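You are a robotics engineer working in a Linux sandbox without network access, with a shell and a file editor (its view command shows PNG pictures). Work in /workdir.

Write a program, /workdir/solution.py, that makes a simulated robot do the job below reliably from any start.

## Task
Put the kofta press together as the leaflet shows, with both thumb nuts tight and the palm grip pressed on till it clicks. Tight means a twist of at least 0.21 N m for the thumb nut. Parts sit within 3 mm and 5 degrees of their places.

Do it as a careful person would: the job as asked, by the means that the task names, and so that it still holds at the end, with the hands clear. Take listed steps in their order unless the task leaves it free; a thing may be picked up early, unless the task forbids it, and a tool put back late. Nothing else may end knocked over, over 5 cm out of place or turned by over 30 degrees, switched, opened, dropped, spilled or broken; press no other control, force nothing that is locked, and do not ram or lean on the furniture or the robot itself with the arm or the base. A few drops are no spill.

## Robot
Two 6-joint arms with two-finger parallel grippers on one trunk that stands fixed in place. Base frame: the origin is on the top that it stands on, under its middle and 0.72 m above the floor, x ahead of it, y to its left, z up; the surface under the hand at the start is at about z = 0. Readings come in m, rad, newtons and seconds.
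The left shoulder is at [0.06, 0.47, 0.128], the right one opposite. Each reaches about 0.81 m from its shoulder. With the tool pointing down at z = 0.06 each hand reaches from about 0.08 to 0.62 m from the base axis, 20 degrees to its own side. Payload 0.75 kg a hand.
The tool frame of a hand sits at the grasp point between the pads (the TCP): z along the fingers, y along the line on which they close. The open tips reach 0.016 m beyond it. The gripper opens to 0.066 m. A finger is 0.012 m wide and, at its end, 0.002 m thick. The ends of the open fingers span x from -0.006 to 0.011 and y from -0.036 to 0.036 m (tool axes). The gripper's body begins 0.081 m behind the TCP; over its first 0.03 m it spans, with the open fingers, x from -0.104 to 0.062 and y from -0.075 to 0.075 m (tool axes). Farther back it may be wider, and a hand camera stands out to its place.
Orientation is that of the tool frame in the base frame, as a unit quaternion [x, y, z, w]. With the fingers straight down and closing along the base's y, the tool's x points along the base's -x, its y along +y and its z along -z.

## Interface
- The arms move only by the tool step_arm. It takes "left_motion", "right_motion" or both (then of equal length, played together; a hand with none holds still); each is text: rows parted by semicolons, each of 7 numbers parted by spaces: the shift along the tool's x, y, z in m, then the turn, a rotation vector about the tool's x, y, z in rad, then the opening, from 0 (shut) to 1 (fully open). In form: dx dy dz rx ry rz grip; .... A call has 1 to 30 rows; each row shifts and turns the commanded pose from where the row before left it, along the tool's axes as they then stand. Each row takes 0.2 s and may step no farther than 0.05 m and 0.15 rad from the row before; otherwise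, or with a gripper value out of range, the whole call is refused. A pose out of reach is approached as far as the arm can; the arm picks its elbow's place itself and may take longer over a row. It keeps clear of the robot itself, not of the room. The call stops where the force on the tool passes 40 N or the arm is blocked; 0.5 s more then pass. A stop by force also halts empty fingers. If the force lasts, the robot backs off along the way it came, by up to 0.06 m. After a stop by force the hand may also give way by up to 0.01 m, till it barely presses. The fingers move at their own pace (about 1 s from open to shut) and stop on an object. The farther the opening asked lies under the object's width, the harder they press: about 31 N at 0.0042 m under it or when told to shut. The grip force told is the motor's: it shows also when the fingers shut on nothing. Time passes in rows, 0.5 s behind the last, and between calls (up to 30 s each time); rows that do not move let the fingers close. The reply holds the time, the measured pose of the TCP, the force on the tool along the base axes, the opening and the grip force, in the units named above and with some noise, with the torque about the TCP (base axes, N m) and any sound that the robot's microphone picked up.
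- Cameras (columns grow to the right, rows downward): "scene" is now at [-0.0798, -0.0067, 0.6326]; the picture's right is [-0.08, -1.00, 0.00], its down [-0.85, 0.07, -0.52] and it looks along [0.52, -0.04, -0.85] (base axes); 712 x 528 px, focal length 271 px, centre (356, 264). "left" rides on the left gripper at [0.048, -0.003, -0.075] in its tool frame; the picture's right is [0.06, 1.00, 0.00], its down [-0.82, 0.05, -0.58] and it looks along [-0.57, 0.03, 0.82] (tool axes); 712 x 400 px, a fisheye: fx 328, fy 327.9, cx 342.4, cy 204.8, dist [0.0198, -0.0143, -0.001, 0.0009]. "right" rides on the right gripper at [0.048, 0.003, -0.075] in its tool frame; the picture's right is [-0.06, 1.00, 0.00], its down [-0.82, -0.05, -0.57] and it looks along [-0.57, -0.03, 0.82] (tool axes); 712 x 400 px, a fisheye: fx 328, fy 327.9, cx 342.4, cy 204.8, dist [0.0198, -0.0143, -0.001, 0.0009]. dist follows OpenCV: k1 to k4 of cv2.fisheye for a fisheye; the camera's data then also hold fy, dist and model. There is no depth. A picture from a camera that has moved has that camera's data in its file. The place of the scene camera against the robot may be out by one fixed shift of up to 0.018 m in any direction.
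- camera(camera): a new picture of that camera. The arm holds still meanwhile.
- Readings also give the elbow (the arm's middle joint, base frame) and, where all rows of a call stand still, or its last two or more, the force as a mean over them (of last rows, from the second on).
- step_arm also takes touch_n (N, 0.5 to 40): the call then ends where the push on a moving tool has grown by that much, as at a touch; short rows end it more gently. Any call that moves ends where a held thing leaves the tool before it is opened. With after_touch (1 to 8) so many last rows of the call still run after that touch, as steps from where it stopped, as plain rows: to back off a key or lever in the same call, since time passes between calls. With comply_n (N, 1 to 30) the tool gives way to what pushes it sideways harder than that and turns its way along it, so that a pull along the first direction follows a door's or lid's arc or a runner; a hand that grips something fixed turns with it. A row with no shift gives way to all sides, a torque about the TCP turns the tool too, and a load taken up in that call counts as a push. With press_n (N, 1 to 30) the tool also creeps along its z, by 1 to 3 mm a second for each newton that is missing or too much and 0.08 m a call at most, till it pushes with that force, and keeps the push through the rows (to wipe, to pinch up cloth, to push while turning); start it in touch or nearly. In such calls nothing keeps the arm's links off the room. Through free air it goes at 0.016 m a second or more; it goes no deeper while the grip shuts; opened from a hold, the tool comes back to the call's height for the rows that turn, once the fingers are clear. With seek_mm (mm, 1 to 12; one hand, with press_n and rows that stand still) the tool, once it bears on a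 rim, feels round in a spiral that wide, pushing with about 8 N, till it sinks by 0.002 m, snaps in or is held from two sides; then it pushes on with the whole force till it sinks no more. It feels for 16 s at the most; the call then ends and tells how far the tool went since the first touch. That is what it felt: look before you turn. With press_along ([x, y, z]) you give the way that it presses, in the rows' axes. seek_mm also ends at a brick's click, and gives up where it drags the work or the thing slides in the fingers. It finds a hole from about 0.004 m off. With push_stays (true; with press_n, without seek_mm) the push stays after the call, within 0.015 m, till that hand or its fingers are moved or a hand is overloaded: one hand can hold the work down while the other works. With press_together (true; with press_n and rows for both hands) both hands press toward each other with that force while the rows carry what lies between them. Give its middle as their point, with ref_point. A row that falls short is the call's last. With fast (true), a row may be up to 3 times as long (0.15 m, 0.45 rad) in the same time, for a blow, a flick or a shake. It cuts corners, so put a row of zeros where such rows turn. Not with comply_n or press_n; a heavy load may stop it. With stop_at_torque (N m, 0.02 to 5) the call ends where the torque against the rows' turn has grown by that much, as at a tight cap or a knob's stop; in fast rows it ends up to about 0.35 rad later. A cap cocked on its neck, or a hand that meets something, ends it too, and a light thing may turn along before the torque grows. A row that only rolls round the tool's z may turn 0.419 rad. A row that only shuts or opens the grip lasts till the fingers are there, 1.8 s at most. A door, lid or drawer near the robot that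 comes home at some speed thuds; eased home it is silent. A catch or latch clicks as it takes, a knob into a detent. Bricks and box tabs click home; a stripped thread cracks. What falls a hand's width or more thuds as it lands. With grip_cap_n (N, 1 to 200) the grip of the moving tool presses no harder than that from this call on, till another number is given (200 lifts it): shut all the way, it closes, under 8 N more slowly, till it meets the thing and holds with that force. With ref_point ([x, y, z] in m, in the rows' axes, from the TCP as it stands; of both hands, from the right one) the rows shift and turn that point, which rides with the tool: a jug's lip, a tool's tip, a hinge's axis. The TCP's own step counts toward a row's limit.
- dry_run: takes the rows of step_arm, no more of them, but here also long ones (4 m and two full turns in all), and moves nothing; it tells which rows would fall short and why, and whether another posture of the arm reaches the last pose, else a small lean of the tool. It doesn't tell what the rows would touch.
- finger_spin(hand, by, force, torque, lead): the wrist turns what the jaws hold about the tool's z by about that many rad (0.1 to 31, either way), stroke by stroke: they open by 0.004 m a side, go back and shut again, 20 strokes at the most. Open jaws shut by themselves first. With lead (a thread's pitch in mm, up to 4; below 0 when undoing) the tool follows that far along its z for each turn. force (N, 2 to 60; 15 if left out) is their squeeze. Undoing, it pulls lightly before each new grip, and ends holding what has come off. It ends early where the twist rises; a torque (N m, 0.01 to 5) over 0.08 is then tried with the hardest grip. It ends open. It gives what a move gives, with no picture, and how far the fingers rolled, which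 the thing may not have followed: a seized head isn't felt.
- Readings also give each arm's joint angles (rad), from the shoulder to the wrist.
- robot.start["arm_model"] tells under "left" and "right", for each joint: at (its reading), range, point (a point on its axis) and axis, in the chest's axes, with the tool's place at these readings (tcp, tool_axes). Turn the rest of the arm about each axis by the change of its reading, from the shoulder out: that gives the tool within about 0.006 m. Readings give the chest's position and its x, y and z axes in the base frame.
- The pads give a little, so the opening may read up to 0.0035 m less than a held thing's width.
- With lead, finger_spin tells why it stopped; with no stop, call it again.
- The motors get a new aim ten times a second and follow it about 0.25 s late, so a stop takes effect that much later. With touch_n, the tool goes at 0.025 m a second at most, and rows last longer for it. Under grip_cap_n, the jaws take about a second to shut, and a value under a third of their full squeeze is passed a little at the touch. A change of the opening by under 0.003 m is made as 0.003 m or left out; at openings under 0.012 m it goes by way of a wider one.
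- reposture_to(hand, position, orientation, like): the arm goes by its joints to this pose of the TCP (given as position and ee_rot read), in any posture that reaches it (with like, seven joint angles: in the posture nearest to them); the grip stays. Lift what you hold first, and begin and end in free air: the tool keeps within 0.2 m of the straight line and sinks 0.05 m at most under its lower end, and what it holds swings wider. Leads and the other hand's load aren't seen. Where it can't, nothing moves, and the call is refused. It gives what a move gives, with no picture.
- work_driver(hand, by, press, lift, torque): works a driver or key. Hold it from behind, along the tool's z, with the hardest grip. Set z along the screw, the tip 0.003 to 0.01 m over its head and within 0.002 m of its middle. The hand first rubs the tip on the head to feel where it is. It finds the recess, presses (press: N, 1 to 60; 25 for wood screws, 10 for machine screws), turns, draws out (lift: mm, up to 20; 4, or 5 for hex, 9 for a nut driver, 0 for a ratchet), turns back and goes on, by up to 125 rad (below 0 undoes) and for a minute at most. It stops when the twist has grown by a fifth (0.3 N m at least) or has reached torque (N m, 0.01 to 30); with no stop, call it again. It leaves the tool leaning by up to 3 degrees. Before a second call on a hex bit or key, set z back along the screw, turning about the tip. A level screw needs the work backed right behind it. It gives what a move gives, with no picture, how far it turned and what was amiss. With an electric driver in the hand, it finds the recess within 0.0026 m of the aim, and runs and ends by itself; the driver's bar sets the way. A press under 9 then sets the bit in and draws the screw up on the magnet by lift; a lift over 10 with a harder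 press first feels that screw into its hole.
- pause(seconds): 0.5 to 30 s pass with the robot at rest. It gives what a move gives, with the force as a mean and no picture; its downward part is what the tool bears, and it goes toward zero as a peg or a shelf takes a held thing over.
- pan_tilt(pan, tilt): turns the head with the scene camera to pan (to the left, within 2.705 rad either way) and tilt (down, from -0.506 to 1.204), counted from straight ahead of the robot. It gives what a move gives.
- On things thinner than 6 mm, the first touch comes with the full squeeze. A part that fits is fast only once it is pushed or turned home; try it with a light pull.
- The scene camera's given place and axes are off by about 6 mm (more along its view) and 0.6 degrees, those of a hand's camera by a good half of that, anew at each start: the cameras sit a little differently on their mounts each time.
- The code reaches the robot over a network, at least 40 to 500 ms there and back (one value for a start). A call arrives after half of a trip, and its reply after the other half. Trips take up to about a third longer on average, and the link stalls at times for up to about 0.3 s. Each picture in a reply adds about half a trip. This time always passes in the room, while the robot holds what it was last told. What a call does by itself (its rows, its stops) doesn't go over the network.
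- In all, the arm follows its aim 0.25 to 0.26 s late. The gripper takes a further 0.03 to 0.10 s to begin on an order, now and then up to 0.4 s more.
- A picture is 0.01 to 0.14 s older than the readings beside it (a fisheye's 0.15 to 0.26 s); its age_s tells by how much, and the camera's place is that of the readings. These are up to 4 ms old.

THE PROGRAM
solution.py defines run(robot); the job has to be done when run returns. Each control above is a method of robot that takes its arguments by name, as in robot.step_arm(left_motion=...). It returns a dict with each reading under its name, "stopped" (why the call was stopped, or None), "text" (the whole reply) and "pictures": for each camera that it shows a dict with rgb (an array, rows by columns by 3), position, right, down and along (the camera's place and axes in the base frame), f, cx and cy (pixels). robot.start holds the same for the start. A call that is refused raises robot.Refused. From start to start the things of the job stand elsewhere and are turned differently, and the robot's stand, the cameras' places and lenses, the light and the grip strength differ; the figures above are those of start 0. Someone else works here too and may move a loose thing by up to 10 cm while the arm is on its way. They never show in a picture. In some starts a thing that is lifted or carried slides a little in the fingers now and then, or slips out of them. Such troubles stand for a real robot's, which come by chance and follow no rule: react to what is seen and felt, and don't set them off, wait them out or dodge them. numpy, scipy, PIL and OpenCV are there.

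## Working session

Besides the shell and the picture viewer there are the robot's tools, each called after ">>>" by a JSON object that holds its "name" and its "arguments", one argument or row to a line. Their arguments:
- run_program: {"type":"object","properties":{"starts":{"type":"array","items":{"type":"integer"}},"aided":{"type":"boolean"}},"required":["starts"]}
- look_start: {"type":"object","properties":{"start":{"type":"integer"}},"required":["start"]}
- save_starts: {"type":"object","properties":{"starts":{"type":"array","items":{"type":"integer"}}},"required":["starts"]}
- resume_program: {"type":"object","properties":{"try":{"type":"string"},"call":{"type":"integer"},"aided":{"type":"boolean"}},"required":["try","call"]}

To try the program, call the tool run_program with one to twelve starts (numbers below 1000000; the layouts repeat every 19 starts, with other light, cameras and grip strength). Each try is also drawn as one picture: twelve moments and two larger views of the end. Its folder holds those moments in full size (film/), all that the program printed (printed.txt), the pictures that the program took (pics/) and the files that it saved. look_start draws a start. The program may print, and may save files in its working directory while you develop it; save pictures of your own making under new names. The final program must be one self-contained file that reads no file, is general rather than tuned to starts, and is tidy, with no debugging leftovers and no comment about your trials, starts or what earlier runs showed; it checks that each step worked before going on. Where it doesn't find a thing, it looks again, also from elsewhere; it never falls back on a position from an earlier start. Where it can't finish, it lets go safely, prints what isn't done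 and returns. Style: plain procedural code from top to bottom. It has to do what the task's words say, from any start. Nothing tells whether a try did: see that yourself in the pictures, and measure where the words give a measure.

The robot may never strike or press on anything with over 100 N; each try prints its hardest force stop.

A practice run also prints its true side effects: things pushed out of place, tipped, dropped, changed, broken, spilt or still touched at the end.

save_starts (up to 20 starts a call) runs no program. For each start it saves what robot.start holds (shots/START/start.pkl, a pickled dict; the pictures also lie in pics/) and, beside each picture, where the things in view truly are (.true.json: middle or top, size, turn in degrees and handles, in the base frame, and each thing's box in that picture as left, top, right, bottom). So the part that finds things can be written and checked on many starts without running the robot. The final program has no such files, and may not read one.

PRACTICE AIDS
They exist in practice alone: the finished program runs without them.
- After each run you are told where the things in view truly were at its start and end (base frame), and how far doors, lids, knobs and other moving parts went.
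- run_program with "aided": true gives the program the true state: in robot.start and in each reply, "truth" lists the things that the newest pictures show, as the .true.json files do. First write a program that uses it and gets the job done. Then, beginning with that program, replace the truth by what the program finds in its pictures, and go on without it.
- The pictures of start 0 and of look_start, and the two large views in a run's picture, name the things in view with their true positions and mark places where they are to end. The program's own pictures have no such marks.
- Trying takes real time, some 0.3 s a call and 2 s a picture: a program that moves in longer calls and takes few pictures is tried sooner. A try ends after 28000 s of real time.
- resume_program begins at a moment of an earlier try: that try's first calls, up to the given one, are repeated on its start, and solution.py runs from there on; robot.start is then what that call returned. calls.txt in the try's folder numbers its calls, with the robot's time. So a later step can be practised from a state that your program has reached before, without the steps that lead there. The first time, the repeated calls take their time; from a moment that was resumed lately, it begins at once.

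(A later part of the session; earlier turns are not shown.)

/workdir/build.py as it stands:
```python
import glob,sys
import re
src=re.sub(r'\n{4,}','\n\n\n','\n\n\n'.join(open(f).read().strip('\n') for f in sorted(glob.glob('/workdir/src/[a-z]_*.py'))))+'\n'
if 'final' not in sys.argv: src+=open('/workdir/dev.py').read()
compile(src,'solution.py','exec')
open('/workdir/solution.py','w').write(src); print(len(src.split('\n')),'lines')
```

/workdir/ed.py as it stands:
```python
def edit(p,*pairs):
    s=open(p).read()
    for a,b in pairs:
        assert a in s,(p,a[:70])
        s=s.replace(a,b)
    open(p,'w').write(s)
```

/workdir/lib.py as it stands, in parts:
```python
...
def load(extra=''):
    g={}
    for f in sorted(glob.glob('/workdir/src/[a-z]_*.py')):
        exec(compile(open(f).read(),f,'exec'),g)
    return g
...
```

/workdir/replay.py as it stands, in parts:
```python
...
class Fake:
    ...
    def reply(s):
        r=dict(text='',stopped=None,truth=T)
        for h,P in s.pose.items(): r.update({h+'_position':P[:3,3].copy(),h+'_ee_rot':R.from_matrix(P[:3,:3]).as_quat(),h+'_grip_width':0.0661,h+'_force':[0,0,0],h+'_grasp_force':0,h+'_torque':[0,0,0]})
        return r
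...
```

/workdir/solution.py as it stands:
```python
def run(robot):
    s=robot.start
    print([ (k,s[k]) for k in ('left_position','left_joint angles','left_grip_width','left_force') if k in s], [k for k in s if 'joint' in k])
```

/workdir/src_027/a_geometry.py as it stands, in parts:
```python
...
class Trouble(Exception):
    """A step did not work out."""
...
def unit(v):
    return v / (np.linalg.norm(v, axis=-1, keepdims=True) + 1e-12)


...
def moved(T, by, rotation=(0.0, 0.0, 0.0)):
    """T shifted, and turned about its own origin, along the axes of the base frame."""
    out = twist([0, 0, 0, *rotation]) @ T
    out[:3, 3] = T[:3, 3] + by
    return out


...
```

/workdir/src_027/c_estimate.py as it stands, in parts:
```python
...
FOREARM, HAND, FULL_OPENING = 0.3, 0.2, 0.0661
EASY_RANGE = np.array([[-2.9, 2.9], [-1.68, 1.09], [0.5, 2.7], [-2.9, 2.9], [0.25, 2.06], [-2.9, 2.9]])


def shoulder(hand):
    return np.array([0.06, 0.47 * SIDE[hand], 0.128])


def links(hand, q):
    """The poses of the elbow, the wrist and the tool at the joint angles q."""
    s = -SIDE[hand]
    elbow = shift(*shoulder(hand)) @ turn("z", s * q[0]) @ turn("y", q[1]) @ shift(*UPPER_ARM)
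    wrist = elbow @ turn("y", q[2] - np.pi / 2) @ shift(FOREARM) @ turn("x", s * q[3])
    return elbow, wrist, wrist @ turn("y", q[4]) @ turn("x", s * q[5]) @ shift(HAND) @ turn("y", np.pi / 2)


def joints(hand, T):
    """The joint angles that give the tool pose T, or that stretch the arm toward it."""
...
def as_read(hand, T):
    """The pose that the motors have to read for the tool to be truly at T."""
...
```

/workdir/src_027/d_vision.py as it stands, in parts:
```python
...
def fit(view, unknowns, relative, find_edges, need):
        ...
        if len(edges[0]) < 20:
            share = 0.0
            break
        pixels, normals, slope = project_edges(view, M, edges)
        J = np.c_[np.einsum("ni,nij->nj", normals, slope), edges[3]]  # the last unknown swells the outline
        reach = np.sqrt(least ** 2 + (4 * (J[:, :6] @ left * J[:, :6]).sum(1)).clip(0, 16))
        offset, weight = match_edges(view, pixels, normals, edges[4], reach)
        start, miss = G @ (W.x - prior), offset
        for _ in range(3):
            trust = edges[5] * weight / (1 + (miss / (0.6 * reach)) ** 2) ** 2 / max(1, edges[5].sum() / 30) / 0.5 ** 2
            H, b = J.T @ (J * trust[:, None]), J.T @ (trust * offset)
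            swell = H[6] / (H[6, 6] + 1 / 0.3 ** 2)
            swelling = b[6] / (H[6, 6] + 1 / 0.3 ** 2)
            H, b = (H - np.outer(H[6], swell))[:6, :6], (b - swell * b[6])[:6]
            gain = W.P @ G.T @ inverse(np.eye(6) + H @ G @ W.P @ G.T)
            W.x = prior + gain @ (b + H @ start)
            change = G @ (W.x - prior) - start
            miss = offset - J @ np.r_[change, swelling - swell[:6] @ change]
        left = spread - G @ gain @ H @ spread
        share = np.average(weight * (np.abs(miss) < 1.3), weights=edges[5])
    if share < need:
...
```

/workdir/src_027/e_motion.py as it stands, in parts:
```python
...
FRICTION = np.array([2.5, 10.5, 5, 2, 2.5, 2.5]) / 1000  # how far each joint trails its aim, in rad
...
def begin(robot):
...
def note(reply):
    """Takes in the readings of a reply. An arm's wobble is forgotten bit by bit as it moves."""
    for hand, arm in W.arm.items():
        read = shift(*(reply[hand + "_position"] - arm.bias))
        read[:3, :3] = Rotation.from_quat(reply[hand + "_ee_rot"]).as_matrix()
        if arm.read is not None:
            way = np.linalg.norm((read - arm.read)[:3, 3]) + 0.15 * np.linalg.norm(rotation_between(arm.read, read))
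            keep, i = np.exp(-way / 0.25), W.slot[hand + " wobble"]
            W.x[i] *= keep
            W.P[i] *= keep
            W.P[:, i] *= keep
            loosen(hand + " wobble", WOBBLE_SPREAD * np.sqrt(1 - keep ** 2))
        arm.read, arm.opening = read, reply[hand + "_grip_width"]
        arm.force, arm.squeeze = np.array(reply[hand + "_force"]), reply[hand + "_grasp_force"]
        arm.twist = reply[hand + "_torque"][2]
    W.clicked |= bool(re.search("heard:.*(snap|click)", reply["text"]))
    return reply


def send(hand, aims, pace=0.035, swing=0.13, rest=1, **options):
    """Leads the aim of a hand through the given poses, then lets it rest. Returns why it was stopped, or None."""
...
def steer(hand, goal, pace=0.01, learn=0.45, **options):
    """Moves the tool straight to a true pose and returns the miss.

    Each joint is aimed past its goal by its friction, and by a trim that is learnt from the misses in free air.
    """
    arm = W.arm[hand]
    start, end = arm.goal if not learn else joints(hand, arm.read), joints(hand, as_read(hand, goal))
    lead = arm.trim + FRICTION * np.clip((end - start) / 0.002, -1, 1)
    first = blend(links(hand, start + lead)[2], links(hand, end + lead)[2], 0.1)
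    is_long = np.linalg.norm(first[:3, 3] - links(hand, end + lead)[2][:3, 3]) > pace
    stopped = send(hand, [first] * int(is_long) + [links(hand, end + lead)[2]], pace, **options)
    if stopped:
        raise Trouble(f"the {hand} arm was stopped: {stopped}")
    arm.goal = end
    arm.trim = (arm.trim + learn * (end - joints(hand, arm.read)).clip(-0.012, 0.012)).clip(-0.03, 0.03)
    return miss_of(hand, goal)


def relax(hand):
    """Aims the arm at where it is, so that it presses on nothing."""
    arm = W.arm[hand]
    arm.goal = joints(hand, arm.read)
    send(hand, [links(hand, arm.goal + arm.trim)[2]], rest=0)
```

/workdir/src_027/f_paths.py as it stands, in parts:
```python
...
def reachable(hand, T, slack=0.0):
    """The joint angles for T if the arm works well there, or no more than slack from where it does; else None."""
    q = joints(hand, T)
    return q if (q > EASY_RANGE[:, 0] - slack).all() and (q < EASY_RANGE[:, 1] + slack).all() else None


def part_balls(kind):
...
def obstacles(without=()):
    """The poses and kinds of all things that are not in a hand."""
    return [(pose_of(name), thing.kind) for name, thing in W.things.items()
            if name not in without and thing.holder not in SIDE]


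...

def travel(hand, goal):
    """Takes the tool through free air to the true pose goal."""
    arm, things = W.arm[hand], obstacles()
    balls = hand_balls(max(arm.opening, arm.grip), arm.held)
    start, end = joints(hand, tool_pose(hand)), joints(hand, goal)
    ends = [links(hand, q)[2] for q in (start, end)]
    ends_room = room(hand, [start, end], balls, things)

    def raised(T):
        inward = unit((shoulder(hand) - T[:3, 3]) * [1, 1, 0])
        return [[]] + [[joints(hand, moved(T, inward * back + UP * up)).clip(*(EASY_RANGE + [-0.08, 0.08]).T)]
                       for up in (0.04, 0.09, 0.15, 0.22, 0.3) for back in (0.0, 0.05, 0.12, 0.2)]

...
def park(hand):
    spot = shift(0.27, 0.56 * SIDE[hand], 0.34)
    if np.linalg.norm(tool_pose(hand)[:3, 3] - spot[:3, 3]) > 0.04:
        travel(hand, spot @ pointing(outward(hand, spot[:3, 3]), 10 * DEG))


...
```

```bash
cd /workdir && python - <<'E'
from ed import edit
edit('src/e_motion.py',
('''        arm.twist = reply[hand + "_torque"][2]
''','''        arm.twist, arm.angles = reply[hand + "_torque"][2], np.delete(reply[hand + "_joint angles"], 2)
'''),
('''    lead = arm.trim + FRICTION * np.clip((end - start) / 0.002, -1, 1)
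    first''','''    if end[2] < NEAR_STRAIGHT:
        raise Trouble(f"the {hand} arm doesn't reach that far")
    lead = arm.trim + FRICTION * np.clip((end - start) / 0.002, -1, 1)
    first'''))
edit('src/c_estimate.py',
('''[0.25, 2.06], [-2.9, 2.9]])
''','''[0.25, 2.06], [-2.9, 2.9]])
NEAR_STRAIGHT = 0.27  # an elbow that is bent less than this may tip over
'''))
edit('src/f_paths.py',
('''    q = joints(hand, T)
    return q if (q > EASY_RANGE[:, 0] - slack).all() and (q < EASY_RANGE[:, 1] + slack).all() else None
''','''    q = joints(hand, T)
    is_easy = (q > EASY_RANGE[:, 0] - slack).all() and (q < EASY_RANGE[:, 1] + slack).all()
    return q if is_easy and (q[2] > 0.9 or joints(hand, as_read(hand, T))[2] > EASY_RANGE[2, 0] - slack) else None
'''),
('''def travel(hand, goal):
    """Takes the tool through free air to the true pose goal."""
    arm, things = W.arm[hand], obstacles()
''','''def drawn_in(hand, T, back, up):
    """The joint angles for the tool pose T, brought back toward the shoulder and raised."""
    inward = unit((shoulder(hand) - T[:3, 3]) * [1, 1, 0])
    return joints(hand, moved(T, inward * back + UP * up)).clip(*(EASY_RANGE + [-0.08, 0.08]).T)


def regain_posture(hand):
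    """Lifts an arm whose elbow has tipped over, or nearly, back into its usual posture."""
    arm = W.arm[hand]
    if arm.angles[2] < NEAR_STRAIGHT:
        q = drawn_in(hand, arm.read, 0.08, 0.12)
        T = links(hand, q)[2]
        note(W.robot.reposture_to(hand=hand, position=T[:3, 3].tolist(), like=np.insert(q, 2, 0.0).tolist(),
                                  orientation=Rotation.from_matrix(T[:3, :3]).as_quat().tolist()))
        arm.aim, arm.goal, arm.trim = T, q, np.zeros(6)


def travel(hand, goal):
    """Takes the tool through free air to the true pose goal."""
    regain_posture(hand)
    arm, things = W.arm[hand], obstacles()
'''),
('''        inward = unit((shoulder(hand) - T[:3, 3]) * [1, 1, 0])
        return [[]] + [[joints(hand, moved(T, inward * back + UP * up)).clip(*(EASY_RANGE + [-0.08, 0.08]).T)]
                       for up''','''        return [[]] + [[drawn_in(hand, T, back, up)]
                       for up'''))
E
python - <<'E'
import lib,pickle,numpy as np
g=lib.load()
from scipy.spatial.transform import Rotation as R
for n in (0,3):
  s=pickle.load(open(f'shots/{n}/start.pkl','rb'))
  for h in ('left','right'):
    T=g['shift'](*s[h+'_position']); T[:3,:3]=R.from_quat(s[h+'_ee_rot']).as_matrix()
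    print(np.round(g['joints'](h,T),3), s[h+'_joint angles'])
E
python - <<'E'
import glob
src=''.join(open(f).read() for f in sorted(glob.glob('/workdir/src/[a-z]_*.py')))
src+='''
def run(robot):
    begin(robot)
    a=W.arm['left']; real=robot.reposture_to
    class P:
        def __getattr__(s,k):
            def f(**x):
                r=getattr(robot,k)(**x)
                if k=='reposture_to': print(np.round(x['position'],4),np.round(x['like'],3),[l for l in r['text'].split('\\n') if not l.startswith(('right','chest','head'))])
                return r
            return f
    W.robot=P()
    regain_posture('left')
    print('aim',a.aim[:3,3],'read',a.read[:3,3])
    send('left',[],rest=3); print('held still',a.read[:3,3],a.angles)
    relax('left'); send('left',[],rest=3); print('relaxed',a.aim[:3,3],a.read[:3,3],a.angles)
    park('left'); print('parked',a.aim[:3,3],a.read[:3,3],a.angles)
'''
open('/workdir/solution.py','w').write(src)
E
```

```text
[6.780e-01 2.000e-03 1.493e+00 1.000e-03 1.661e+00 6.760e-01] [0.677, 0.002, 0.0, 1.492, 0.002, 1.662, 0.675]
[ 9.720e-01  6.560e-01  6.150e-01 -1.000e-03  1.887e+00  9.730e-01] [0.972, 0.658, 0.0, 0.613, 0.0, 1.888, 0.972]
[0.947 0.5   0.885 0.002 1.771 0.941] [0.946, 0.499, 0.0, 0.885, 0.002, 1.772, 0.941]
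[ 0.661 -0.062  1.454 -0.     1.762  0.657] [0.661, -0.061, 0.0, 1.456, 0.0, 1.763, 0.658]
```

>>> {"name": "resume_program", "arguments": {
  "try": "027_start120",
  "call": 175
}}

```text
start 120: the program ran to its end; ended at 484 s after 6 calls; force stops 0; side effects: none; picture: runs/031_start120/film.png
truly, at the start (base frame, m): press base middle [0.545, 0.024, 0.096], turned 173.0 degrees; drip cup middle [0.242, -0.098, 0.01], turned 129.0 degrees; leg sleeve middle [0.362, 0.029, 0.025], turned 8.0 degrees; leg sleeve middle [0.595, 0.297, 0.025], turned -141.0 degrees; ring cradle middle [0.425, 0.292, 0.02], turned -88.0 degrees; brass nozzle middle [0.424, 0.448, 0.022], turned 4.0 degrees; steel barrel middle [0.263, 0.156, 0.04], turned 73.0 degrees; piston middle [0.431, -0.1, 0.066], turned -13.0 degrees; barrel guide middle [0.367, -0.249, 0.009], turned 162.0 degrees; yoke bar middle [0.515, 0.295, 0.02], turned -88.0 degrees; thumb nut middle [0.508, -0.248, 0.007], turned -78.0 degrees; thumb nut middle [0.44, -0.165, 0.007], turned -50.0 degrees; palm grip middle [0.304, 0.036, 0.014], turned -13.0 degrees; wooden rest middle [0.465, 0.293, 0.008], turned -88.0 degrees; drying board middle [0.325, 0.34, 0.022], turned -90.0 degrees; leaflet middle [0.727, 0.355, 0.133], turned -91.0 degrees
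truly, at the end (base frame, m): press base middle [0.337, 0.07, 0.096], turned -146.0 degrees; drip cup middle [0.247, -0.102, 0.01], turned 126.0 degrees; leg sleeve middle [0.183, 0.008, 0.025], turned -8.0 degrees; leg sleeve middle [0.595, 0.297, 0.025], turned -141.0 degrees; ring cradle middle [0.425, 0.292, 0.02], turned -88.0 degrees; brass nozzle middle [0.424, 0.448, 0.022], turned 4.0 degrees; steel barrel middle [0.263, 0.156, 0.04], turned 73.0 degrees; piston middle [0.431, -0.1, 0.066], turned -13.0 degrees; barrel guide middle [0.367, -0.249, 0.009], turned 162.0 degrees; yoke bar middle [0.515, 0.295, 0.02], turned -88.0 degrees; thumb nut middle [0.508, -0.248, 0.007], turned -78.0 degrees; thumb nut middle [0.44, -0.165, 0.007], turned -50.0 degrees; palm grip middle [0.126, 0.13, 0.014], turned -44.0 degrees; drying board middle [0.325, 0.34, 0.022], turned -90.0 degrees
[0.3765 0.1422 0.3354] [0.802 0.522 0.    0.42  0.004 2.14  1.859] ['clock: 469.9', 'left_position: [0.3808, 0.1373, 0.3226]', 'left_ee_rot: [-0.503, 0.864, -0.016, 0.001]', 'left_force: [6.2, -6.0, 4.7]', 'left_torque: [0.11, 0.09, 0.03]', 'left_grip_width: 0.012', 'left_grasp_force: 0.0', 'left_joint angles: [0.801, 0.555, 0.0, 0.41, 0.005, 2.143, 1.859]', 'left_elbow: [0.205, 0.32, 0.3521]', 'stops so far: 1']
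aim [0.37648507 0.14220183 0.33535681] read [0.3808 0.1373 0.3226]
held still [0.3803 0.1378 0.3217] [0.801 0.553 0.417 0.005 2.143 1.859]
relaxed [0.3803 0.1378 0.3217] [0.3815 0.1368 0.3161] [0.801 0.562 0.426 0.005 2.142 1.859]
parked [0.26779663 0.55969275 0.34091449] [0.2694 0.559  0.3374] [-0.403 -0.471  1.66   0.002  1.791  0.002]
```

```bash
cd /workdir && python und.py && python build.py final && ls runs/027_start122/pics/*.png | wc -l && grep -c . runs/027_start122/calls.txt && cat src/g_search.py | sed -n 1,259p
```

```text
undefined []
unused ['run']
long []
2273 lines
252
1254


# ---------------------------------------------------------------- finding things

CELL = 2.5 * MM
GROUND = np.stack([*np.mgrid[-0.15:1.1:CELL, -0.85:0.85:CELL], np.zeros((500, 680))], -1)
COLOURS = {  # the logarithms of red over green, blue over green and brightness, less the table's; and their spreads
    "table": ((-0.02, 0.0, 0.0), (0.06, 0.06, 0.17)), "steel": ((0.0, 0.03, -0.5), (0.07, 0.07, 0.22)),
    "red": ((0.86, 0.16, -0.24), (0.14, 0.07, 0.3)), "wood": ((0.39, -0.09, -0.05), (0.06, 0.06, 0.35)),
    "white": ((0.17, 0.19, 0.36), (0.06, 0.06, 0.25)), "black": ((0.14, 0.21, -0.55), (0.06, 0.06, 0.25)),
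    "brass": ((0.42, -0.52, -0.3), (0.13, 0.17, 0.45)), "brown": ((0.46, 0.08, -0.2), (0.1, 0.06, 0.3))}
TABLE_HUE = (-0.17, -0.2)
LOOKS = {  # the colour of each thing, and the tilts at which it can come to rest; the largest things first
    "base": ("red", (0,)), "board": ("wood", (0,)), "rest": ("wood", (0,)),
    "cradle": ("white", (0,)), "yoke": ("red", (0,)), "nozzle": ("brass", (0, 57, 180)),
    "guide": ("black", (0, 90, 180)), "piston": ("white", (0, 99.6)), "cup": ("white", (0, 90, 180)),
    "grip": ("brown", (0, 52, 82, 180)), "nut": ("brass", (0, 90, 180)), "sleeve": ("black", (0, 90)),
    "barrel": ("steel", (0, 90))}
MISTAKEN_FOR = {"barrel": tuple(COLOURS), "grip": ("red", "brass")}
BARREL_MOUTH = tube(25.5, 0, 79, 80)  # the barrel's wall mirrors the table
UPSIDE_DOWN_HANDICAP = {"cup": 0.08, "guide": 0.03, "grip": 0.03, "nut": -0.13}  # offsets how many edges each end shows
TWINS = ("sleeve", "nut")
NAMES = [kind + number for kind in LOOKS for number in ("", " 2")[:1 + (kind in TWINS)]]
ROUGH = 0.01
SHIFTED = np.array([4 * MM, 4 * MM, 0, 0, 0, 3 * DEG])
TIPPED = np.array([5 * MM, 5 * MM, 5 * MM, 6 * DEG, 6 * DEG, 4 * DEG])


def tone_at(view, pixels):
    logs = np.log(cv2.remap(view.image, pixels.astype(np.float32), None, cv2.INTER_LINEAR) + 8)
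    return logs @ np.array([[1, 0, 1 / 3], [-1, -1, 1 / 3], [0, 1, 1 / 3]], np.float32)


def colour_maps(view):
    """For each colour, how likely the camera sees it where it looks at each point of the table's plane."""
    if not hasattr(view, "colours"):
        view.eye = eye_pose(view, W.x)
        local = apply(inverse(view.eye), GROUND)
        pixels = project(view, local)
        tone, seen = tone_at(view, pixels), (look_up(view.free, pixels) > 0) & (local[..., 2] > 0.02)
        middle = seen & (np.abs(GROUND[..., 0] - 0.3) < 0.35) & (np.abs(GROUND[..., 1]) < 0.6)
        green = middle & (tone[..., :2].max(-1) < -0.02)
        tone -= np.median(tone[green], 0) if green.any() else 0
        odds = {colour: (1 + (((tone - np.float32(mean)) / np.float32(spread)) ** 2).sum(-1) / 4) ** -4
                for colour, (mean, spread) in COLOURS.items()}
        total = sum(odds.values()) + 0.001
        view.colours = {colour: odd / total * seen for colour, odd in odds.items()}
        view.colours["steel"] = np.maximum(view.colours["steel"], 0.7 * (seen - view.colours["table"]))
    return view.colours


def fit_coloured(view, name, need):
    """Fits a thing, unless the hue just inside its outline shows that the edges are those of another."""
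    share, kind = fit_thing(view, name, need) or 0.0, W.things[name].kind
    if share < need or LOOKS[kind][0] in ("brass", "steel"):  # metal mirrors what is round it
        return share
    T = pose_of(name)
    edges = thing_edges(view, kind, T, solids([name]))
    pixels, normals, _ = project_edges(view, inverse(eye_pose(view, W.x)) @ T, edges)
    hues = tone_at(view, (pixels - 3 * normals)[None])[0, edges[3], :2] - TABLE_HUE
    return share * ((np.linalg.norm(hues - COLOURS[LOOKS[kind][0]][0][:2], axis=1) < 0.25).sum() > 0.2 * len(hues))


def table_top(view):
    """The cells of the ground that belong to the table, or that something on it may hide."""
    bare = cv2.erode((colour_maps(view)["table"] > 0.7).astype(np.uint8), np.ones((9, 9)))
    corners = cv2.boxPoints(cv2.minAreaRect(cv2.findNonZero(bare)))
    return cv2.dilate(cv2.fillConvexPoly(bare, corners.astype(int), 1), np.ones((7, 7)))


def shadow(view, pieces, T):
    """The patch of the ground that the pieces of a thing hide, without its thin rods: the first cell, and a mask."""
    eye, pieces = view.eye[:3, 3], [piece for piece in pieces if piece.half[:2].max() > 6 * MM]
    signs = np.array(list(itertools.product((-1, 1), repeat=3)))
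    corners = apply(T, np.vstack([piece.centre + signs * piece.half for piece in pieces]))
    cast = eye + (corners - eye) * eye[2] / (eye[2] - corners[:, 2:]).clip(0.03)
    cells = ((cast - GROUND[0, 0])[:, :2] / CELL).astype(int)
    low = (cells.min(0) - 4).clip(0, np.array(GROUND.shape[:2]) - 2)
    high = np.maximum(cells.max(0) + 5, low + 2)
    patch = GROUND[low[0]:high[0], low[1]:high[1]]
    mask = hidden(eye, patch.reshape(-1, 3) - UP * 2 * MM, [(T, pieces)])
    return low, mask.reshape(patch.shape[:2]).astype(np.uint8)


def patch_at(low, mask):
    return np.s_[low[0]:low[0] + mask.shape[0], low[1]:low[1] + mask.shape[1]]


def coloured_pieces(kind, T):
    return [BARREL_MOUTH] if kind == "barrel" and lean(T) < 0.1 else SHAPES[kind]


def resting(kind, tilt, yaw):
    """The pose of a thing that rests at a tilt, its middle over the origin."""
    T = turn("z", yaw) @ turn("y", tilt * DEG)
    if SHAPES[kind][0].profile is None:
        return moved(T, -apply(T, middle_of(kind)) * [1, 1, 0])
    r, z = np.vstack([piece.profile for piece in SHAPES[kind] if piece.profile is not None]).T
    lowest = (z * T[2, 2] - r * np.sin(tilt * DEG)).min() if tilt else 0.0
    return moved(T, -apply(T, middle_of(kind)) * [1, 1, 0] - UP * lowest)


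def middle_of(kind):
    return SHAPES[kind][0].centre


def turned_over(kind, T):
    """The pose of a round part at T with its ends swapped."""
    return T @ shift(*2 * middle_of(kind)) @ turn("y", np.pi)


def centre_of(name):
    return apply(pose_of(name), middle_of(W.things[name].kind))


def floors_under(kind, point, doubt):
    """The heights of the surfaces that a thing may rest on when its middle is within doubt of point."""
    floors = {0.0}
    for name, height in (("board", 12 * MM), ("base", 16 * MM), ("rest", 16 * MM)):
        if name in W.things and kind in GRASPS:
            spot = apply(inverse(pose_of(name)), point * [1, 1, 0] + UP * 8 * MM)
            gap = min(piece_distance(piece, spot) for piece in SHAPES[name]) - (40 * MM if kind in BARS else 0)
            floors |= {height} if gap < doubt else set()
            floors -= {0.0} if gap < 10 * MM - doubt and (name == "rest") == (kind in BARS) else set()
    return floors


def lay_on(view, paint, kind, T, reach):
    """Shifts a thing by up to reach cells, to where it covers the most of the paint and least paint lies round it."""
    pieces = coloured_pieces(kind, T)
    low, mask = shadow(view, pieces, T)
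    rim = cv2.dilate(mask, np.ones((7, 7))) - cv2.dilate(mask, np.ones((3, 3)))
    template = (mask / (mask.sum() + 10) - 0.6 * rim / (rim.sum() + 10)).astype(np.float32)
    window = cv2.getRectSubPix(paint, tuple(np.add(mask.shape, 2 * reach)[::-1].tolist()),
                               tuple((low + (np.array(mask.shape) - 1) / 2)[::-1].tolist()))
    _, score, _, spot = cv2.minMaxLoc(cv2.matchTemplate(window, template, cv2.TM_CCORR))
    way = (np.array(spot[::-1]) - reach) * CELL * (1 - apply(T, pieces[0].centre)[2] / view.eye[2, 3])
    return score, moved(T, [*way, 0])


def paint_for(view, name):
    """Where the colour of a thing shows on the table and is not accounted for by another."""
    kind = name.split()[0]
    paint = (colour_maps(view)[LOOKS[kind][0]] * W.table).astype(np.float32)
    alike = LOOKS[kind][0], *MISTAKEN_FOR.get(kind, ())
    for other, thing in W.things.items():
        if other != name and (other == "leaflet" or LOOKS[thing.kind][0] in alike):
            low, mask = shadow(view, SHAPES[thing.kind], pose_of(other))
            paint[patch_at(low, mask)] *= 1 - cv2.dilate(mask, np.ones((5, 5)))
    return paint


def guesses_for(view, name, within):
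    """Poses in which a thing would explain a patch of its colour, each with how well it does, the best first."""
    kind, paint = name.split()[0], paint_for(view, name)
    size, tilts = int(SHAPES[kind][0].half.max() / CELL), LOOKS[kind][1]
    blurred, eye, guesses = cv2.blur(paint, (size + 2,) * 2), view.eye[:3, 3], []
    blurred = (blurred - 0.7 * cv2.blur(paint, (5 * size,) * 2)) * within
    for _ in range(2 if size > 30 else 5):
        _, height, _, cell = cv2.minMaxLoc(blurred)
        if height < 0.08:
            break
        cv2.circle(blurred, cell, 2 * size + 4, 0, -1)
        spot = GROUND[cell[::-1]]
        for tilt in tilts:
            is_round = tilt % 180 == 0 and kind in GRASPS and kind not in BARS
            for floor in floors_under(kind, spot, 0.06):
                poses = [resting(kind, tilt, yaw) for yaw in ([0.0] if is_round else YAWS)]
                over = spot + (eye - spot) * (floor + apply(poses[0], middle_of(kind))[2]) / eye[2]
                laid = [lay_on(view, paint, kind, moved(T, [*over[:2], floor]), size + 12) for T in poses]
                score, T = max(laid, key=lambda guess: guess[0])
                best = max((lay_on(view, paint, kind, moved(T, 0, UP * more * DEG), 4)
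                            for more in ([0] if is_round else (-5, 0, 5))), key=lambda guess: guess[0])
                for score, T in laid[:12] if kind == "barrel" else [best]:  # the barrel's colour doesn't tell its turn
                    middle = apply(T, middle_of(kind))
                    misled = sum(other == kind and np.linalg.norm(middle - point) < 0.04 for other, point in W.mirages)
                    if floor in floors_under(kind, middle, 5 * MM) and fixed_gaps(np.r_[middle, 5 * MM]) > 0:
                        doubt = 0.15 * (tilt != tilts[0]) + 0.12 * misled * (view.camera == "scene")
                        guesses.append((score - doubt, T))
    return sorted((guess for guess in guesses if guess[0] > 0.2), key=lambda guess: -guess[0])


def find(view, name, within=True):
    """Looks for a thing where it was, then in all the ways that it can rest. Returns the share of its edges found.

    Where its colour shows but too few of its edges do, it is noted there for a closer look, and the share is ROUGH.
    """
    known = [(0.0, SHIFTED)] if name in W.things else []
    share = best_fit(view, name, known, 0.8)
    if share:
        return share
    laid = guesses_for(view, name, within)[:40 if name == "barrel" else 10]
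    colour = laid[0][0] if laid else 0.0
    guesses = [(colour - score, (T, spread_of(5, 0.3, 0.1, 4))) for score, T in laid]
    share = best_fit(view, name, known + guesses, 0.47 if colour > 0.7 else 0.55)
    if not share and colour > 0.3:
        before = W.x, W.P, W.things, W.slot
        T = pose_of(name) if best_fit(view, name, guesses, 0.3) else laid[0][1]
        W.x, W.P, W.things, W.slot = before
        put(name, T, spread_of(8, 0.3, 0.1, 5))
        tie_to(view, name)
        share = ROUGH
    if view.camera in SIDE and name in PARTS and 0 < share < 0.7:
        share = best_fit(view, name, [(0.0, TIPPED)], max(0.72, share + 0.1)) or share
    return share


def check_rest(view, name):
    """Fits a part that looks much alike from all sides in each way that it can rest there, and keeps the best fit."""
    kind, spot = W.things[name].kind, centre_of(name)

    def handicap(T):
        return UPSIDE_DOWN_HANDICAP[kind] if is_upside_down(T) else 0.03 * is_on_side(T)

    if kind in UPSIDE_DOWN_HANDICAP and not (name in W.inverted and is_upside_down(pose_of(name))):
        poses = [shift(*spot[:2], floor) @ resting(kind, tilt, yaw) for floor in floors_under(kind, spot, 5 * MM)
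                 for tilt in LOOKS[kind][1] for yaw in (YAWS[::3] if tilt % 180 else [0])]
        guesses = [(handicap(T), (T, spread_of(3, 0.3, 0.1, 12), None, middle_of(kind)[2])) for T in poses]
        best_fit(view, name, [(handicap(pose_of(name)) - 0.01, 0 * SHIFTED)] + guesses, enough=1.0)


def check_upright(view, name):
    """Sees from very close by whether a part that seemed to stand upright on the table is upside down."""
    kind, T = W.things[name].kind, pose_of(name)
    if kind in ("guide", "nut", "grip") and not W.things[name].holder and lean(T) < 0.1:
        need = max(0.65, (fit_thing(view, name) or 0.0) + 0.05)
        if best_fit(view, name, [(0.0, (turned_over(kind, T), spread_of(5, 1, 0.1, 0)))], need):
            W.inverted.append(name)
            raise Trouble(f"the {name} is upside down")


def is_gone(view, name):
    """Whether the bare table shows where a thing should be."""
    bare, T = colour_maps(view)["table"], pose_of(name)
    low, mask = shadow(view, coloured_pieces(W.things[name].kind, T), T)
    return (bare[patch_at(low, mask)] * mask).sum() > 0.5 * mask.sum() + 1


def around(view, point, radius):
    """The cells of the ground that a thing within radius of point may hide."""
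    eye = eye_pose(view, W.x)[:3, 3]
    scale = eye[2] / max(0.03, eye[2] - point[2])
    return np.linalg.norm(GROUND - eye - (point - eye) * scale, axis=-1) < radius * scale


def find_leaflet(view):
    """Notes the leaflet, which is only in the way, by the near edge of the largest white patch."""
    def outlines(mask):
        return cv2.findContours(mask, cv2.RETR_EXTERNAL, cv2.CHAIN_APPROX_NONE)[0]

    white = cv2.morphologyEx((colour_maps(view)["white"] > 0.3).astype(np.uint8), cv2.MORPH_CLOSE, np.ones((9, 9)))
    white = cv2.morphologyEx(cv2.fillPoly(white, outlines(white), 1), cv2.MORPH_OPEN, np.ones((29, 29)))
    for outline in sorted(outlines(white), key=len)[-1:]:
        columns, rows = cv2.approxPolyDP(cv2.convexHull(outline), 4, True)[:, 0].T
        corners = GROUND[rows, columns]
        sides = zip(corners, np.roll(corners, 1, 0))
        a, b = min(sides, key=lambda ends: (ends[0] + ends[1])[0] - abs(ends[0] - ends[1])[1])
        yaw = np.arctan((b - a)[0] / (a - b)[1])
        put("leaflet", shift(*(a + b) / 2) @ turn("z", yaw) @ turn("y", 20 * DEG), spread_of(15, 0, 0, 3))
```

>>> {"name": "resume_program", "arguments": {
  "try": "027_start120",
  "call": 171
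}}

```text
start 120: the program ran to its end; ended at 2340 s after 905 calls; force stops 0; side effects: none; picture: runs/032_start120/film.png
truly, at the start (base frame, m): press base middle [0.545, 0.024, 0.096], turned 173.0 degrees; drip cup middle [0.242, -0.098, 0.01], turned 129.0 degrees; leg sleeve middle [0.362, 0.029, 0.025], turned 8.0 degrees; leg sleeve middle [0.595, 0.297, 0.025], turned -141.0 degrees; ring cradle middle [0.425, 0.292, 0.02], turned -88.0 degrees; brass nozzle middle [0.424, 0.448, 0.022], turned 4.0 degrees; steel barrel middle [0.263, 0.156, 0.04], turned 73.0 degrees; piston middle [0.431, -0.1, 0.066], turned -13.0 degrees; barrel guide middle [0.367, -0.249, 0.009], turned 162.0 degrees; yoke bar middle [0.515, 0.295, 0.02], turned -88.0 degrees; thumb nut middle [0.508, -0.248, 0.007], turned -78.0 degrees; thumb nut middle [0.44, -0.165, 0.007], turned -50.0 degrees; palm grip middle [0.304, 0.036, 0.014], turned -13.0 degrees; wooden rest middle [0.465, 0.293, 0.008], turned -88.0 degrees; drying board middle [0.325, 0.34, 0.022], turned -90.0 degrees; leaflet middle [0.727, 0.355, 0.133], turned -91.0 degrees
truly, at the end (base frame, m): press base middle [0.337, 0.074, 0.096], turned -147.0 degrees; drip cup middle [0.337, 0.073, 0.026], turned -49.0 degrees; leg sleeve middle [0.285, 0.039, 0.041], turned -52.0 degrees; leg sleeve middle [0.388, 0.107, 0.041], turned 162.0 degrees; ring cradle middle [0.336, 0.074, 0.07], turned -146.0 degrees; brass nozzle middle [0.336, 0.073, 0.068], turned -97.0 degrees; steel barrel middle [0.337, 0.074, 0.118], turned 168.0 degrees; piston middle [0.336, 0.073, 0.144], turned -109.0 degrees; barrel guide middle [0.336, 0.074, 0.159], turned -13.0 degrees; yoke bar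 middle [0.336, 0.073, 0.172], turned -147.0 degrees; thumb nut middle [0.388, 0.108, 0.182], turned -103.0 degrees; thumb nut middle [0.285, 0.039, 0.184], turned 138.0 degrees; palm grip middle [0.336, 0.073, 0.212], turned -26.0 degrees; drying board middle [0.325, 0.34, 0.022], turned -90.0 degrees
Trouble: the left arm was stopped on its way: stopped in row 30 (left hand): the arm was blocked; the commanded pose is now the measured one
Trouble: the barrel is not where it was
The press is assembled.
```

View /workdir/runs/027_start122/film.png

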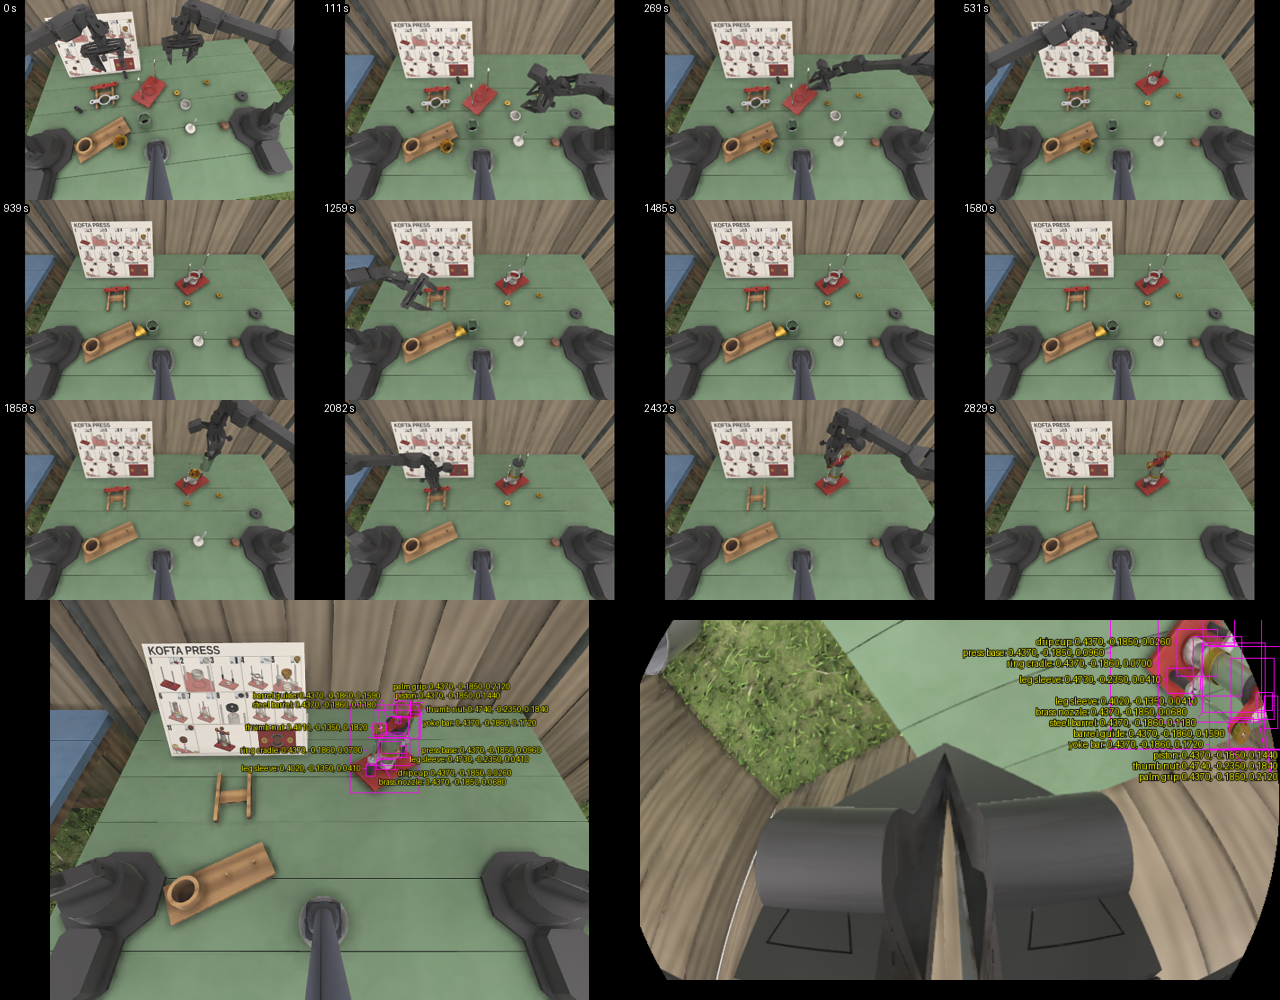

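```bash
cd /workdir; grep -n -B6 -A4 reposture runs/032_start120/calls.txt | cut -d: -f2- | tr '\n' ';' | cut -c1-1500; echo; head -3 runs/032_start120/calls.txt
```

```text
167-167 450.4 s step_arm;168-168 451.8 s step_arm;169-169 453.4 s step_arm;170-170 455.3 s step_arm;171-171 456.3 s step_arm;172-172 457.6 s pan_tilt;173 459.5 s reposture_to;174-174 467.0 s step_arm;175-175 468.0 s step_arm;176-176 469.0 s step_arm;177-177 470.2 s pan_tilt;178 471.7 s reposture_to;179-179 478.8 s step_arm;180-180 480.2 s step_arm;181-181 480.5 s camera;182-182 499.1 s step_arm;

1 1.4 s pan_tilt
2 7.8 s step_arm
3 14.8 s step_arm
```

```bash
cd /workdir && python - <<'E'
import glob
src=''.join(open(f).read() for f in sorted(glob.glob('/workdir/src/[a-z]_*.py')))
src+='''
def run(robot):
    begin(robot)
    np.set_printoptions(precision=3,suppress=True,linewidth=200)
    a=W.arm['left']; print('at',a.angles,a.read[:3,3])
    class P:
        def __getattr__(s,k):
            def f(**x):
                r=getattr(robot,k)(**x)
                print(k,x.get('like') and np.array(x['like']),r['left_joint angles'],r['left_position'],r['stopped'],[l for l in r['text'].split('\\n') if not l.startswith(('right','left','clock','chest','head','stops'))])
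                return r
            return f
    W.robot=P()
    global send
    old=send
    def send(hand,aims,**o):
        print('path',len(aims),[joints(hand,T)[[1,2,4]] for T in aims[:16:2]])
        for i in range(0,min(len(aims),16),2):
            r=old(hand,aims[i:i+2],rest=0)
            if r: return r
    try: park('left')
    except Trouble as e: print(e)
'''
open('/workdir/solution.py','w').write(src)
E
```

```text
(no output)
```

>>> {"name": "resume_program", "arguments": {
  "try": "027_start120",
  "call": 171
}}

```text
start 120: the program ran to its end; ended at 462 s after 4 calls; force stops 0; side effects: none; picture: runs/033_start120/film.png
truly, at the start (base frame, m): press base middle [0.545, 0.024, 0.096], turned 173.0 degrees; drip cup middle [0.242, -0.098, 0.01], turned 129.0 degrees; leg sleeve middle [0.362, 0.029, 0.025], turned 8.0 degrees; leg sleeve middle [0.595, 0.297, 0.025], turned -141.0 degrees; ring cradle middle [0.425, 0.292, 0.02], turned -88.0 degrees; brass nozzle middle [0.424, 0.448, 0.022], turned 4.0 degrees; steel barrel middle [0.263, 0.156, 0.04], turned 73.0 degrees; piston middle [0.431, -0.1, 0.066], turned -13.0 degrees; barrel guide middle [0.367, -0.249, 0.009], turned 162.0 degrees; yoke bar middle [0.515, 0.295, 0.02], turned -88.0 degrees; thumb nut middle [0.508, -0.248, 0.007], turned -78.0 degrees; thumb nut middle [0.44, -0.165, 0.007], turned -50.0 degrees; palm grip middle [0.304, 0.036, 0.014], turned -13.0 degrees; wooden rest middle [0.465, 0.293, 0.008], turned -88.0 degrees; drying board middle [0.325, 0.34, 0.022], turned -90.0 degrees; leaflet middle [0.727, 0.355, 0.133], turned -91.0 degrees
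truly, at the end (base frame, m): press base middle [0.337, 0.07, 0.096], turned -146.0 degrees; drip cup middle [0.247, -0.102, 0.01], turned 126.0 degrees; leg sleeve middle [0.183, 0.008, 0.025], turned -8.0 degrees; leg sleeve middle [0.595, 0.297, 0.025], turned -141.0 degrees; ring cradle middle [0.425, 0.292, 0.02], turned -88.0 degrees; brass nozzle middle [0.424, 0.448, 0.022], turned 4.0 degrees; steel barrel middle [0.263, 0.156, 0.04], turned 73.0 degrees; piston middle [0.431, -0.1, 0.066], turned -13.0 degrees; barrel guide middle [0.367, -0.249, 0.009], turned 162.0 degrees; yoke bar middle [0.515, 0.295, 0.02], turned -88.0 degrees; thumb nut middle [0.508, -0.248, 0.007], turned -78.0 degrees; thumb nut middle [0.44, -0.165, 0.007], turned -50.0 degrees; palm grip middle [0.126, 0.13, 0.014], turned -44.0 degrees; wooden rest middle [0.465, 0.293, 0.008], turned -88.0 degrees; drying board middle [0.325, 0.34, 0.022], turned -90.0 degrees
at [1.255 1.236 0.155 0.009 1.765 2.557] [ 0.243 -0.096  0.024]
reposture_to [1.255 0.598 0.    0.965 0.008 1.594 2.555] [1.255, 1.175, 0.0, 0.035, 0.009, 2.044, 2.555] [0.2319, -0.0612, 0.0966] None []
path 46 [array([0.98 , 0.395, 1.886]), array([0.915, 0.43 , 1.882]), array([0.85 , 0.487, 1.878]), array([0.785, 0.544, 1.873]), array([0.72 , 0.601, 1.869]), array([0.655, 0.658, 1.864]), array([0.59 , 0.715, 1.86 ]), array([0.525, 0.772, 1.855])]
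step_arm None [1.18, 1.166, 0.0, 0.035, 0.007, 2.08, 2.447] [0.2688, -0.0397, 0.1023] None []
step_arm None [1.107, 1.14, 0.0, 0.037, 0.005, 2.098, 2.335] [0.3048, -0.0206, 0.1165] None []
step_arm None [1.107, 1.134, 0.0, 0.037, 0.005, 2.096, 2.33] [0.3045, -0.0207, 0.1197] None []
the left arm was stopped on its way: out of reach
```

```bash
cd /workdir && python - <<'E'
from ed import edit
edit('src/f_paths.py',
('''    """Lifts an arm whose elbow has tipped over, or nearly, back into its usual posture."""
    arm = W.arm[hand]
    if arm.angles[2] < NEAR_STRAIGHT:
        q = drawn_in(hand, arm.read, 0.08, 0.12)
''','''    """Lifts an arm whose elbow has tipped over, or nearly, back into its usual posture."""
    arm = W.arm[hand]
    for up in (0.1, 0.05, 0.05):
        if arm.angles[2] > NEAR_STRAIGHT:
            return
        q = drawn_in(hand, arm.read, 0.0, up)
'''))
import glob
src=''.join(open(f).read() for f in sorted(glob.glob('/workdir/src/[a-z]_*.py')))
src+='''
def run(robot):
    begin(robot)
    np.set_printoptions(precision=3,suppress=True,linewidth=200)
    a=W.arm['left']; print('at',a.angles,a.read[:3,3])
    class P:
        def __getattr__(s,k):
            def f(**x):
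                r=getattr(robot,k)(**x)
                print(k,x.get('like') and np.array(x['like']),r['left_joint angles'],r['left_position'],a.aim[:3,3],r['stopped'],[l for l in r['text'].split('\\n') if not l.startswith(('right','left','clock','chest','head','stops'))])
                return r
            return f
    W.robot=P()
    try: park('left')
    except Trouble as e: print(e)
'''
open('/workdir/solution.py','w').write(src)
E
```

```text
(no output)
```

>>> {"name": "resume_program", "arguments": {
  "try": "027_start120",
  "call": 171
}}

```text
start 120: the program ran to its end; ended at 469 s after 3 calls; force stops 0; side effects: none; picture: runs/034_start120/film.png
truly, at the start (base frame, m): press base middle [0.545, 0.024, 0.096], turned 173.0 degrees; drip cup middle [0.242, -0.098, 0.01], turned 129.0 degrees; leg sleeve middle [0.362, 0.029, 0.025], turned 8.0 degrees; leg sleeve middle [0.595, 0.297, 0.025], turned -141.0 degrees; ring cradle middle [0.425, 0.292, 0.02], turned -88.0 degrees; brass nozzle middle [0.424, 0.448, 0.022], turned 4.0 degrees; steel barrel middle [0.263, 0.156, 0.04], turned 73.0 degrees; piston middle [0.431, -0.1, 0.066], turned -13.0 degrees; barrel guide middle [0.367, -0.249, 0.009], turned 162.0 degrees; yoke bar middle [0.515, 0.295, 0.02], turned -88.0 degrees; thumb nut middle [0.508, -0.248, 0.007], turned -78.0 degrees; thumb nut middle [0.44, -0.165, 0.007], turned -50.0 degrees; palm grip middle [0.304, 0.036, 0.014], turned -13.0 degrees; wooden rest middle [0.465, 0.293, 0.008], turned -88.0 degrees; drying board middle [0.325, 0.34, 0.022], turned -90.0 degrees; leaflet middle [0.727, 0.355, 0.133], turned -91.0 degrees
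truly, at the end (base frame, m): press base middle [0.356, 0.101, 0.096], turned -149.0 degrees; drip cup middle [0.237, -0.057, 0.01], turned 119.0 degrees; leg sleeve middle [0.183, 0.008, 0.025], turned -8.0 degrees; leg sleeve middle [0.595, 0.297, 0.025], turned -141.0 degrees; ring cradle middle [0.425, 0.292, 0.02], turned -88.0 degrees; brass nozzle middle [0.424, 0.448, 0.022], turned 4.0 degrees; steel barrel middle [0.263, 0.156, 0.04], turned 73.0 degrees; piston middle [0.431, -0.1, 0.066], turned -13.0 degrees; barrel guide middle [0.367, -0.249, 0.009], turned 162.0 degrees; yoke bar middle [0.515, 0.295, 0.02], turned -88.0 degrees; thumb nut middle [0.508, -0.248, 0.007], turned -78.0 degrees; thumb nut middle [0.44, -0.165, 0.007], turned -50.0 degrees; palm grip middle [0.126, 0.13, 0.014], turned -44.0 degrees; drying board middle [0.325, 0.34, 0.022], turned -90.0 degrees
at [1.255 1.236 0.155 0.009 1.765 2.557] [ 0.243 -0.096  0.024]
reposture_to [1.255 1.058 0.    0.42  0.008 1.904 2.557] [1.255, 1.101, 0.0, 0.414, 0.007, 1.899, 2.557] [0.2266, -0.044, 0.0351] [ 0.243 -0.096  0.024] None []
step_arm None [0.176, 0.101, 0.0, 1.211, 0.003, 1.834, 0.895] [0.4325, 0.4028, 0.2974] [0.427 0.407 0.307] None []
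step_arm None [-0.4, -0.469, 0.0, 1.656, -0.002, 1.791, 0.002] [0.2704, 0.559, 0.3377] [0.268 0.56  0.341] None []
```

```bash
cd /workdir && python - <<'E'
from ed import edit
edit('src/f_paths.py',
('''def drawn_in(hand, T, back, up):
    """The joint angles for the tool pose T, brought back toward the shoulder and raised."""
    inward = unit((shoulder(hand) - T[:3, 3]) * [1, 1, 0])
    return joints(hand, moved(T, inward * back + UP * up)).clip(*(EASY_RANGE + [-0.08, 0.08]).T)


''',''),
('''    for up in (0.1, 0.05, 0.05):
        if arm.angles[2] > NEAR_STRAIGHT:
            return
        q = drawn_in(hand, arm.read, 0.0, up)
''','''    for _ in range(3):
        if arm.angles[2] > NEAR_STRAIGHT:
            return
        q = (arm.angles + [0, -0.4, 0.3, 0, 0.1, 0]).clip(*(EASY_RANGE + [-0.06, 0.06]).T)
'''),
('''        return [[]] + [[drawn_in(hand, T, back, up)]
''','''        inward = unit((shoulder(hand) - T[:3, 3]) * [1, 1, 0])
        return [[]] + [[joints(hand, moved(T, inward * back + UP * up)).clip(*(EASY_RANGE + [-0.08, 0.08]).T)]
'''))
import glob
tail=open('/workdir/solution.py').read().split('\ndef run(robot):\n')[-1]
src=''.join(open(f).read() for f in sorted(glob.glob('/workdir/src/[a-z]_*.py')))
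open('/workdir/solution.py','w').write(src+'\ndef run(robot):\n'+tail)
E
diff -r src_027 src
```

```text
diff -r src_027/c_estimate.py src/c_estimate.py
5a6
> NEAR_STRAIGHT = 0.27  # an elbow that is bent less than this may tip over
diff -r src_027/e_motion.py src/e_motion.py
49c49
<         arm.twist = reply[hand + "_torque"][2]
---
>         arm.twist, arm.angles = reply[hand + "_torque"][2], np.delete(reply[hand + "_joint angles"], 2)
102a103,104
>     if end[2] < NEAR_STRAIGHT:
>         raise Trouble(f"the {hand} arm doesn't reach that far")
diff -r src_027/f_paths.py src/f_paths.py
22c22,23
<     return q if (q > EASY_RANGE[:, 0] - slack).all() and (q < EASY_RANGE[:, 1] + slack).all() else None
---
>     is_easy = (q > EASY_RANGE[:, 0] - slack).all() and (q < EASY_RANGE[:, 1] + slack).all()
>     return q if is_easy and (q[2] > 0.9 or joints(hand, as_read(hand, T))[2] > EASY_RANGE[2, 0] - slack) else None
120a122,134
> def regain_posture(hand):
>     """Lifts an arm whose elbow has tipped over, or nearly, back into its usual posture."""
>     arm = W.arm[hand]
>     for _ in range(3):
>         if arm.angles[2] > NEAR_STRAIGHT:
>             return
>         q = (arm.angles + [0, -0.4, 0.3, 0, 0.1, 0]).clip(*(EASY_RANGE + [-0.06, 0.06]).T)
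>         T = links(hand, q)[2]
>         note(W.robot.reposture_to(hand=hand, position=T[:3, 3].tolist(), like=np.insert(q, 2, 0.0).tolist(),
>                                   orientation=Rotation.from_matrix(T[:3, :3]).as_quat().tolist()))
>         arm.aim, arm.goal, arm.trim = T, q, np.zeros(6)
> 
> 
122a137
>     regain_posture(hand)
```

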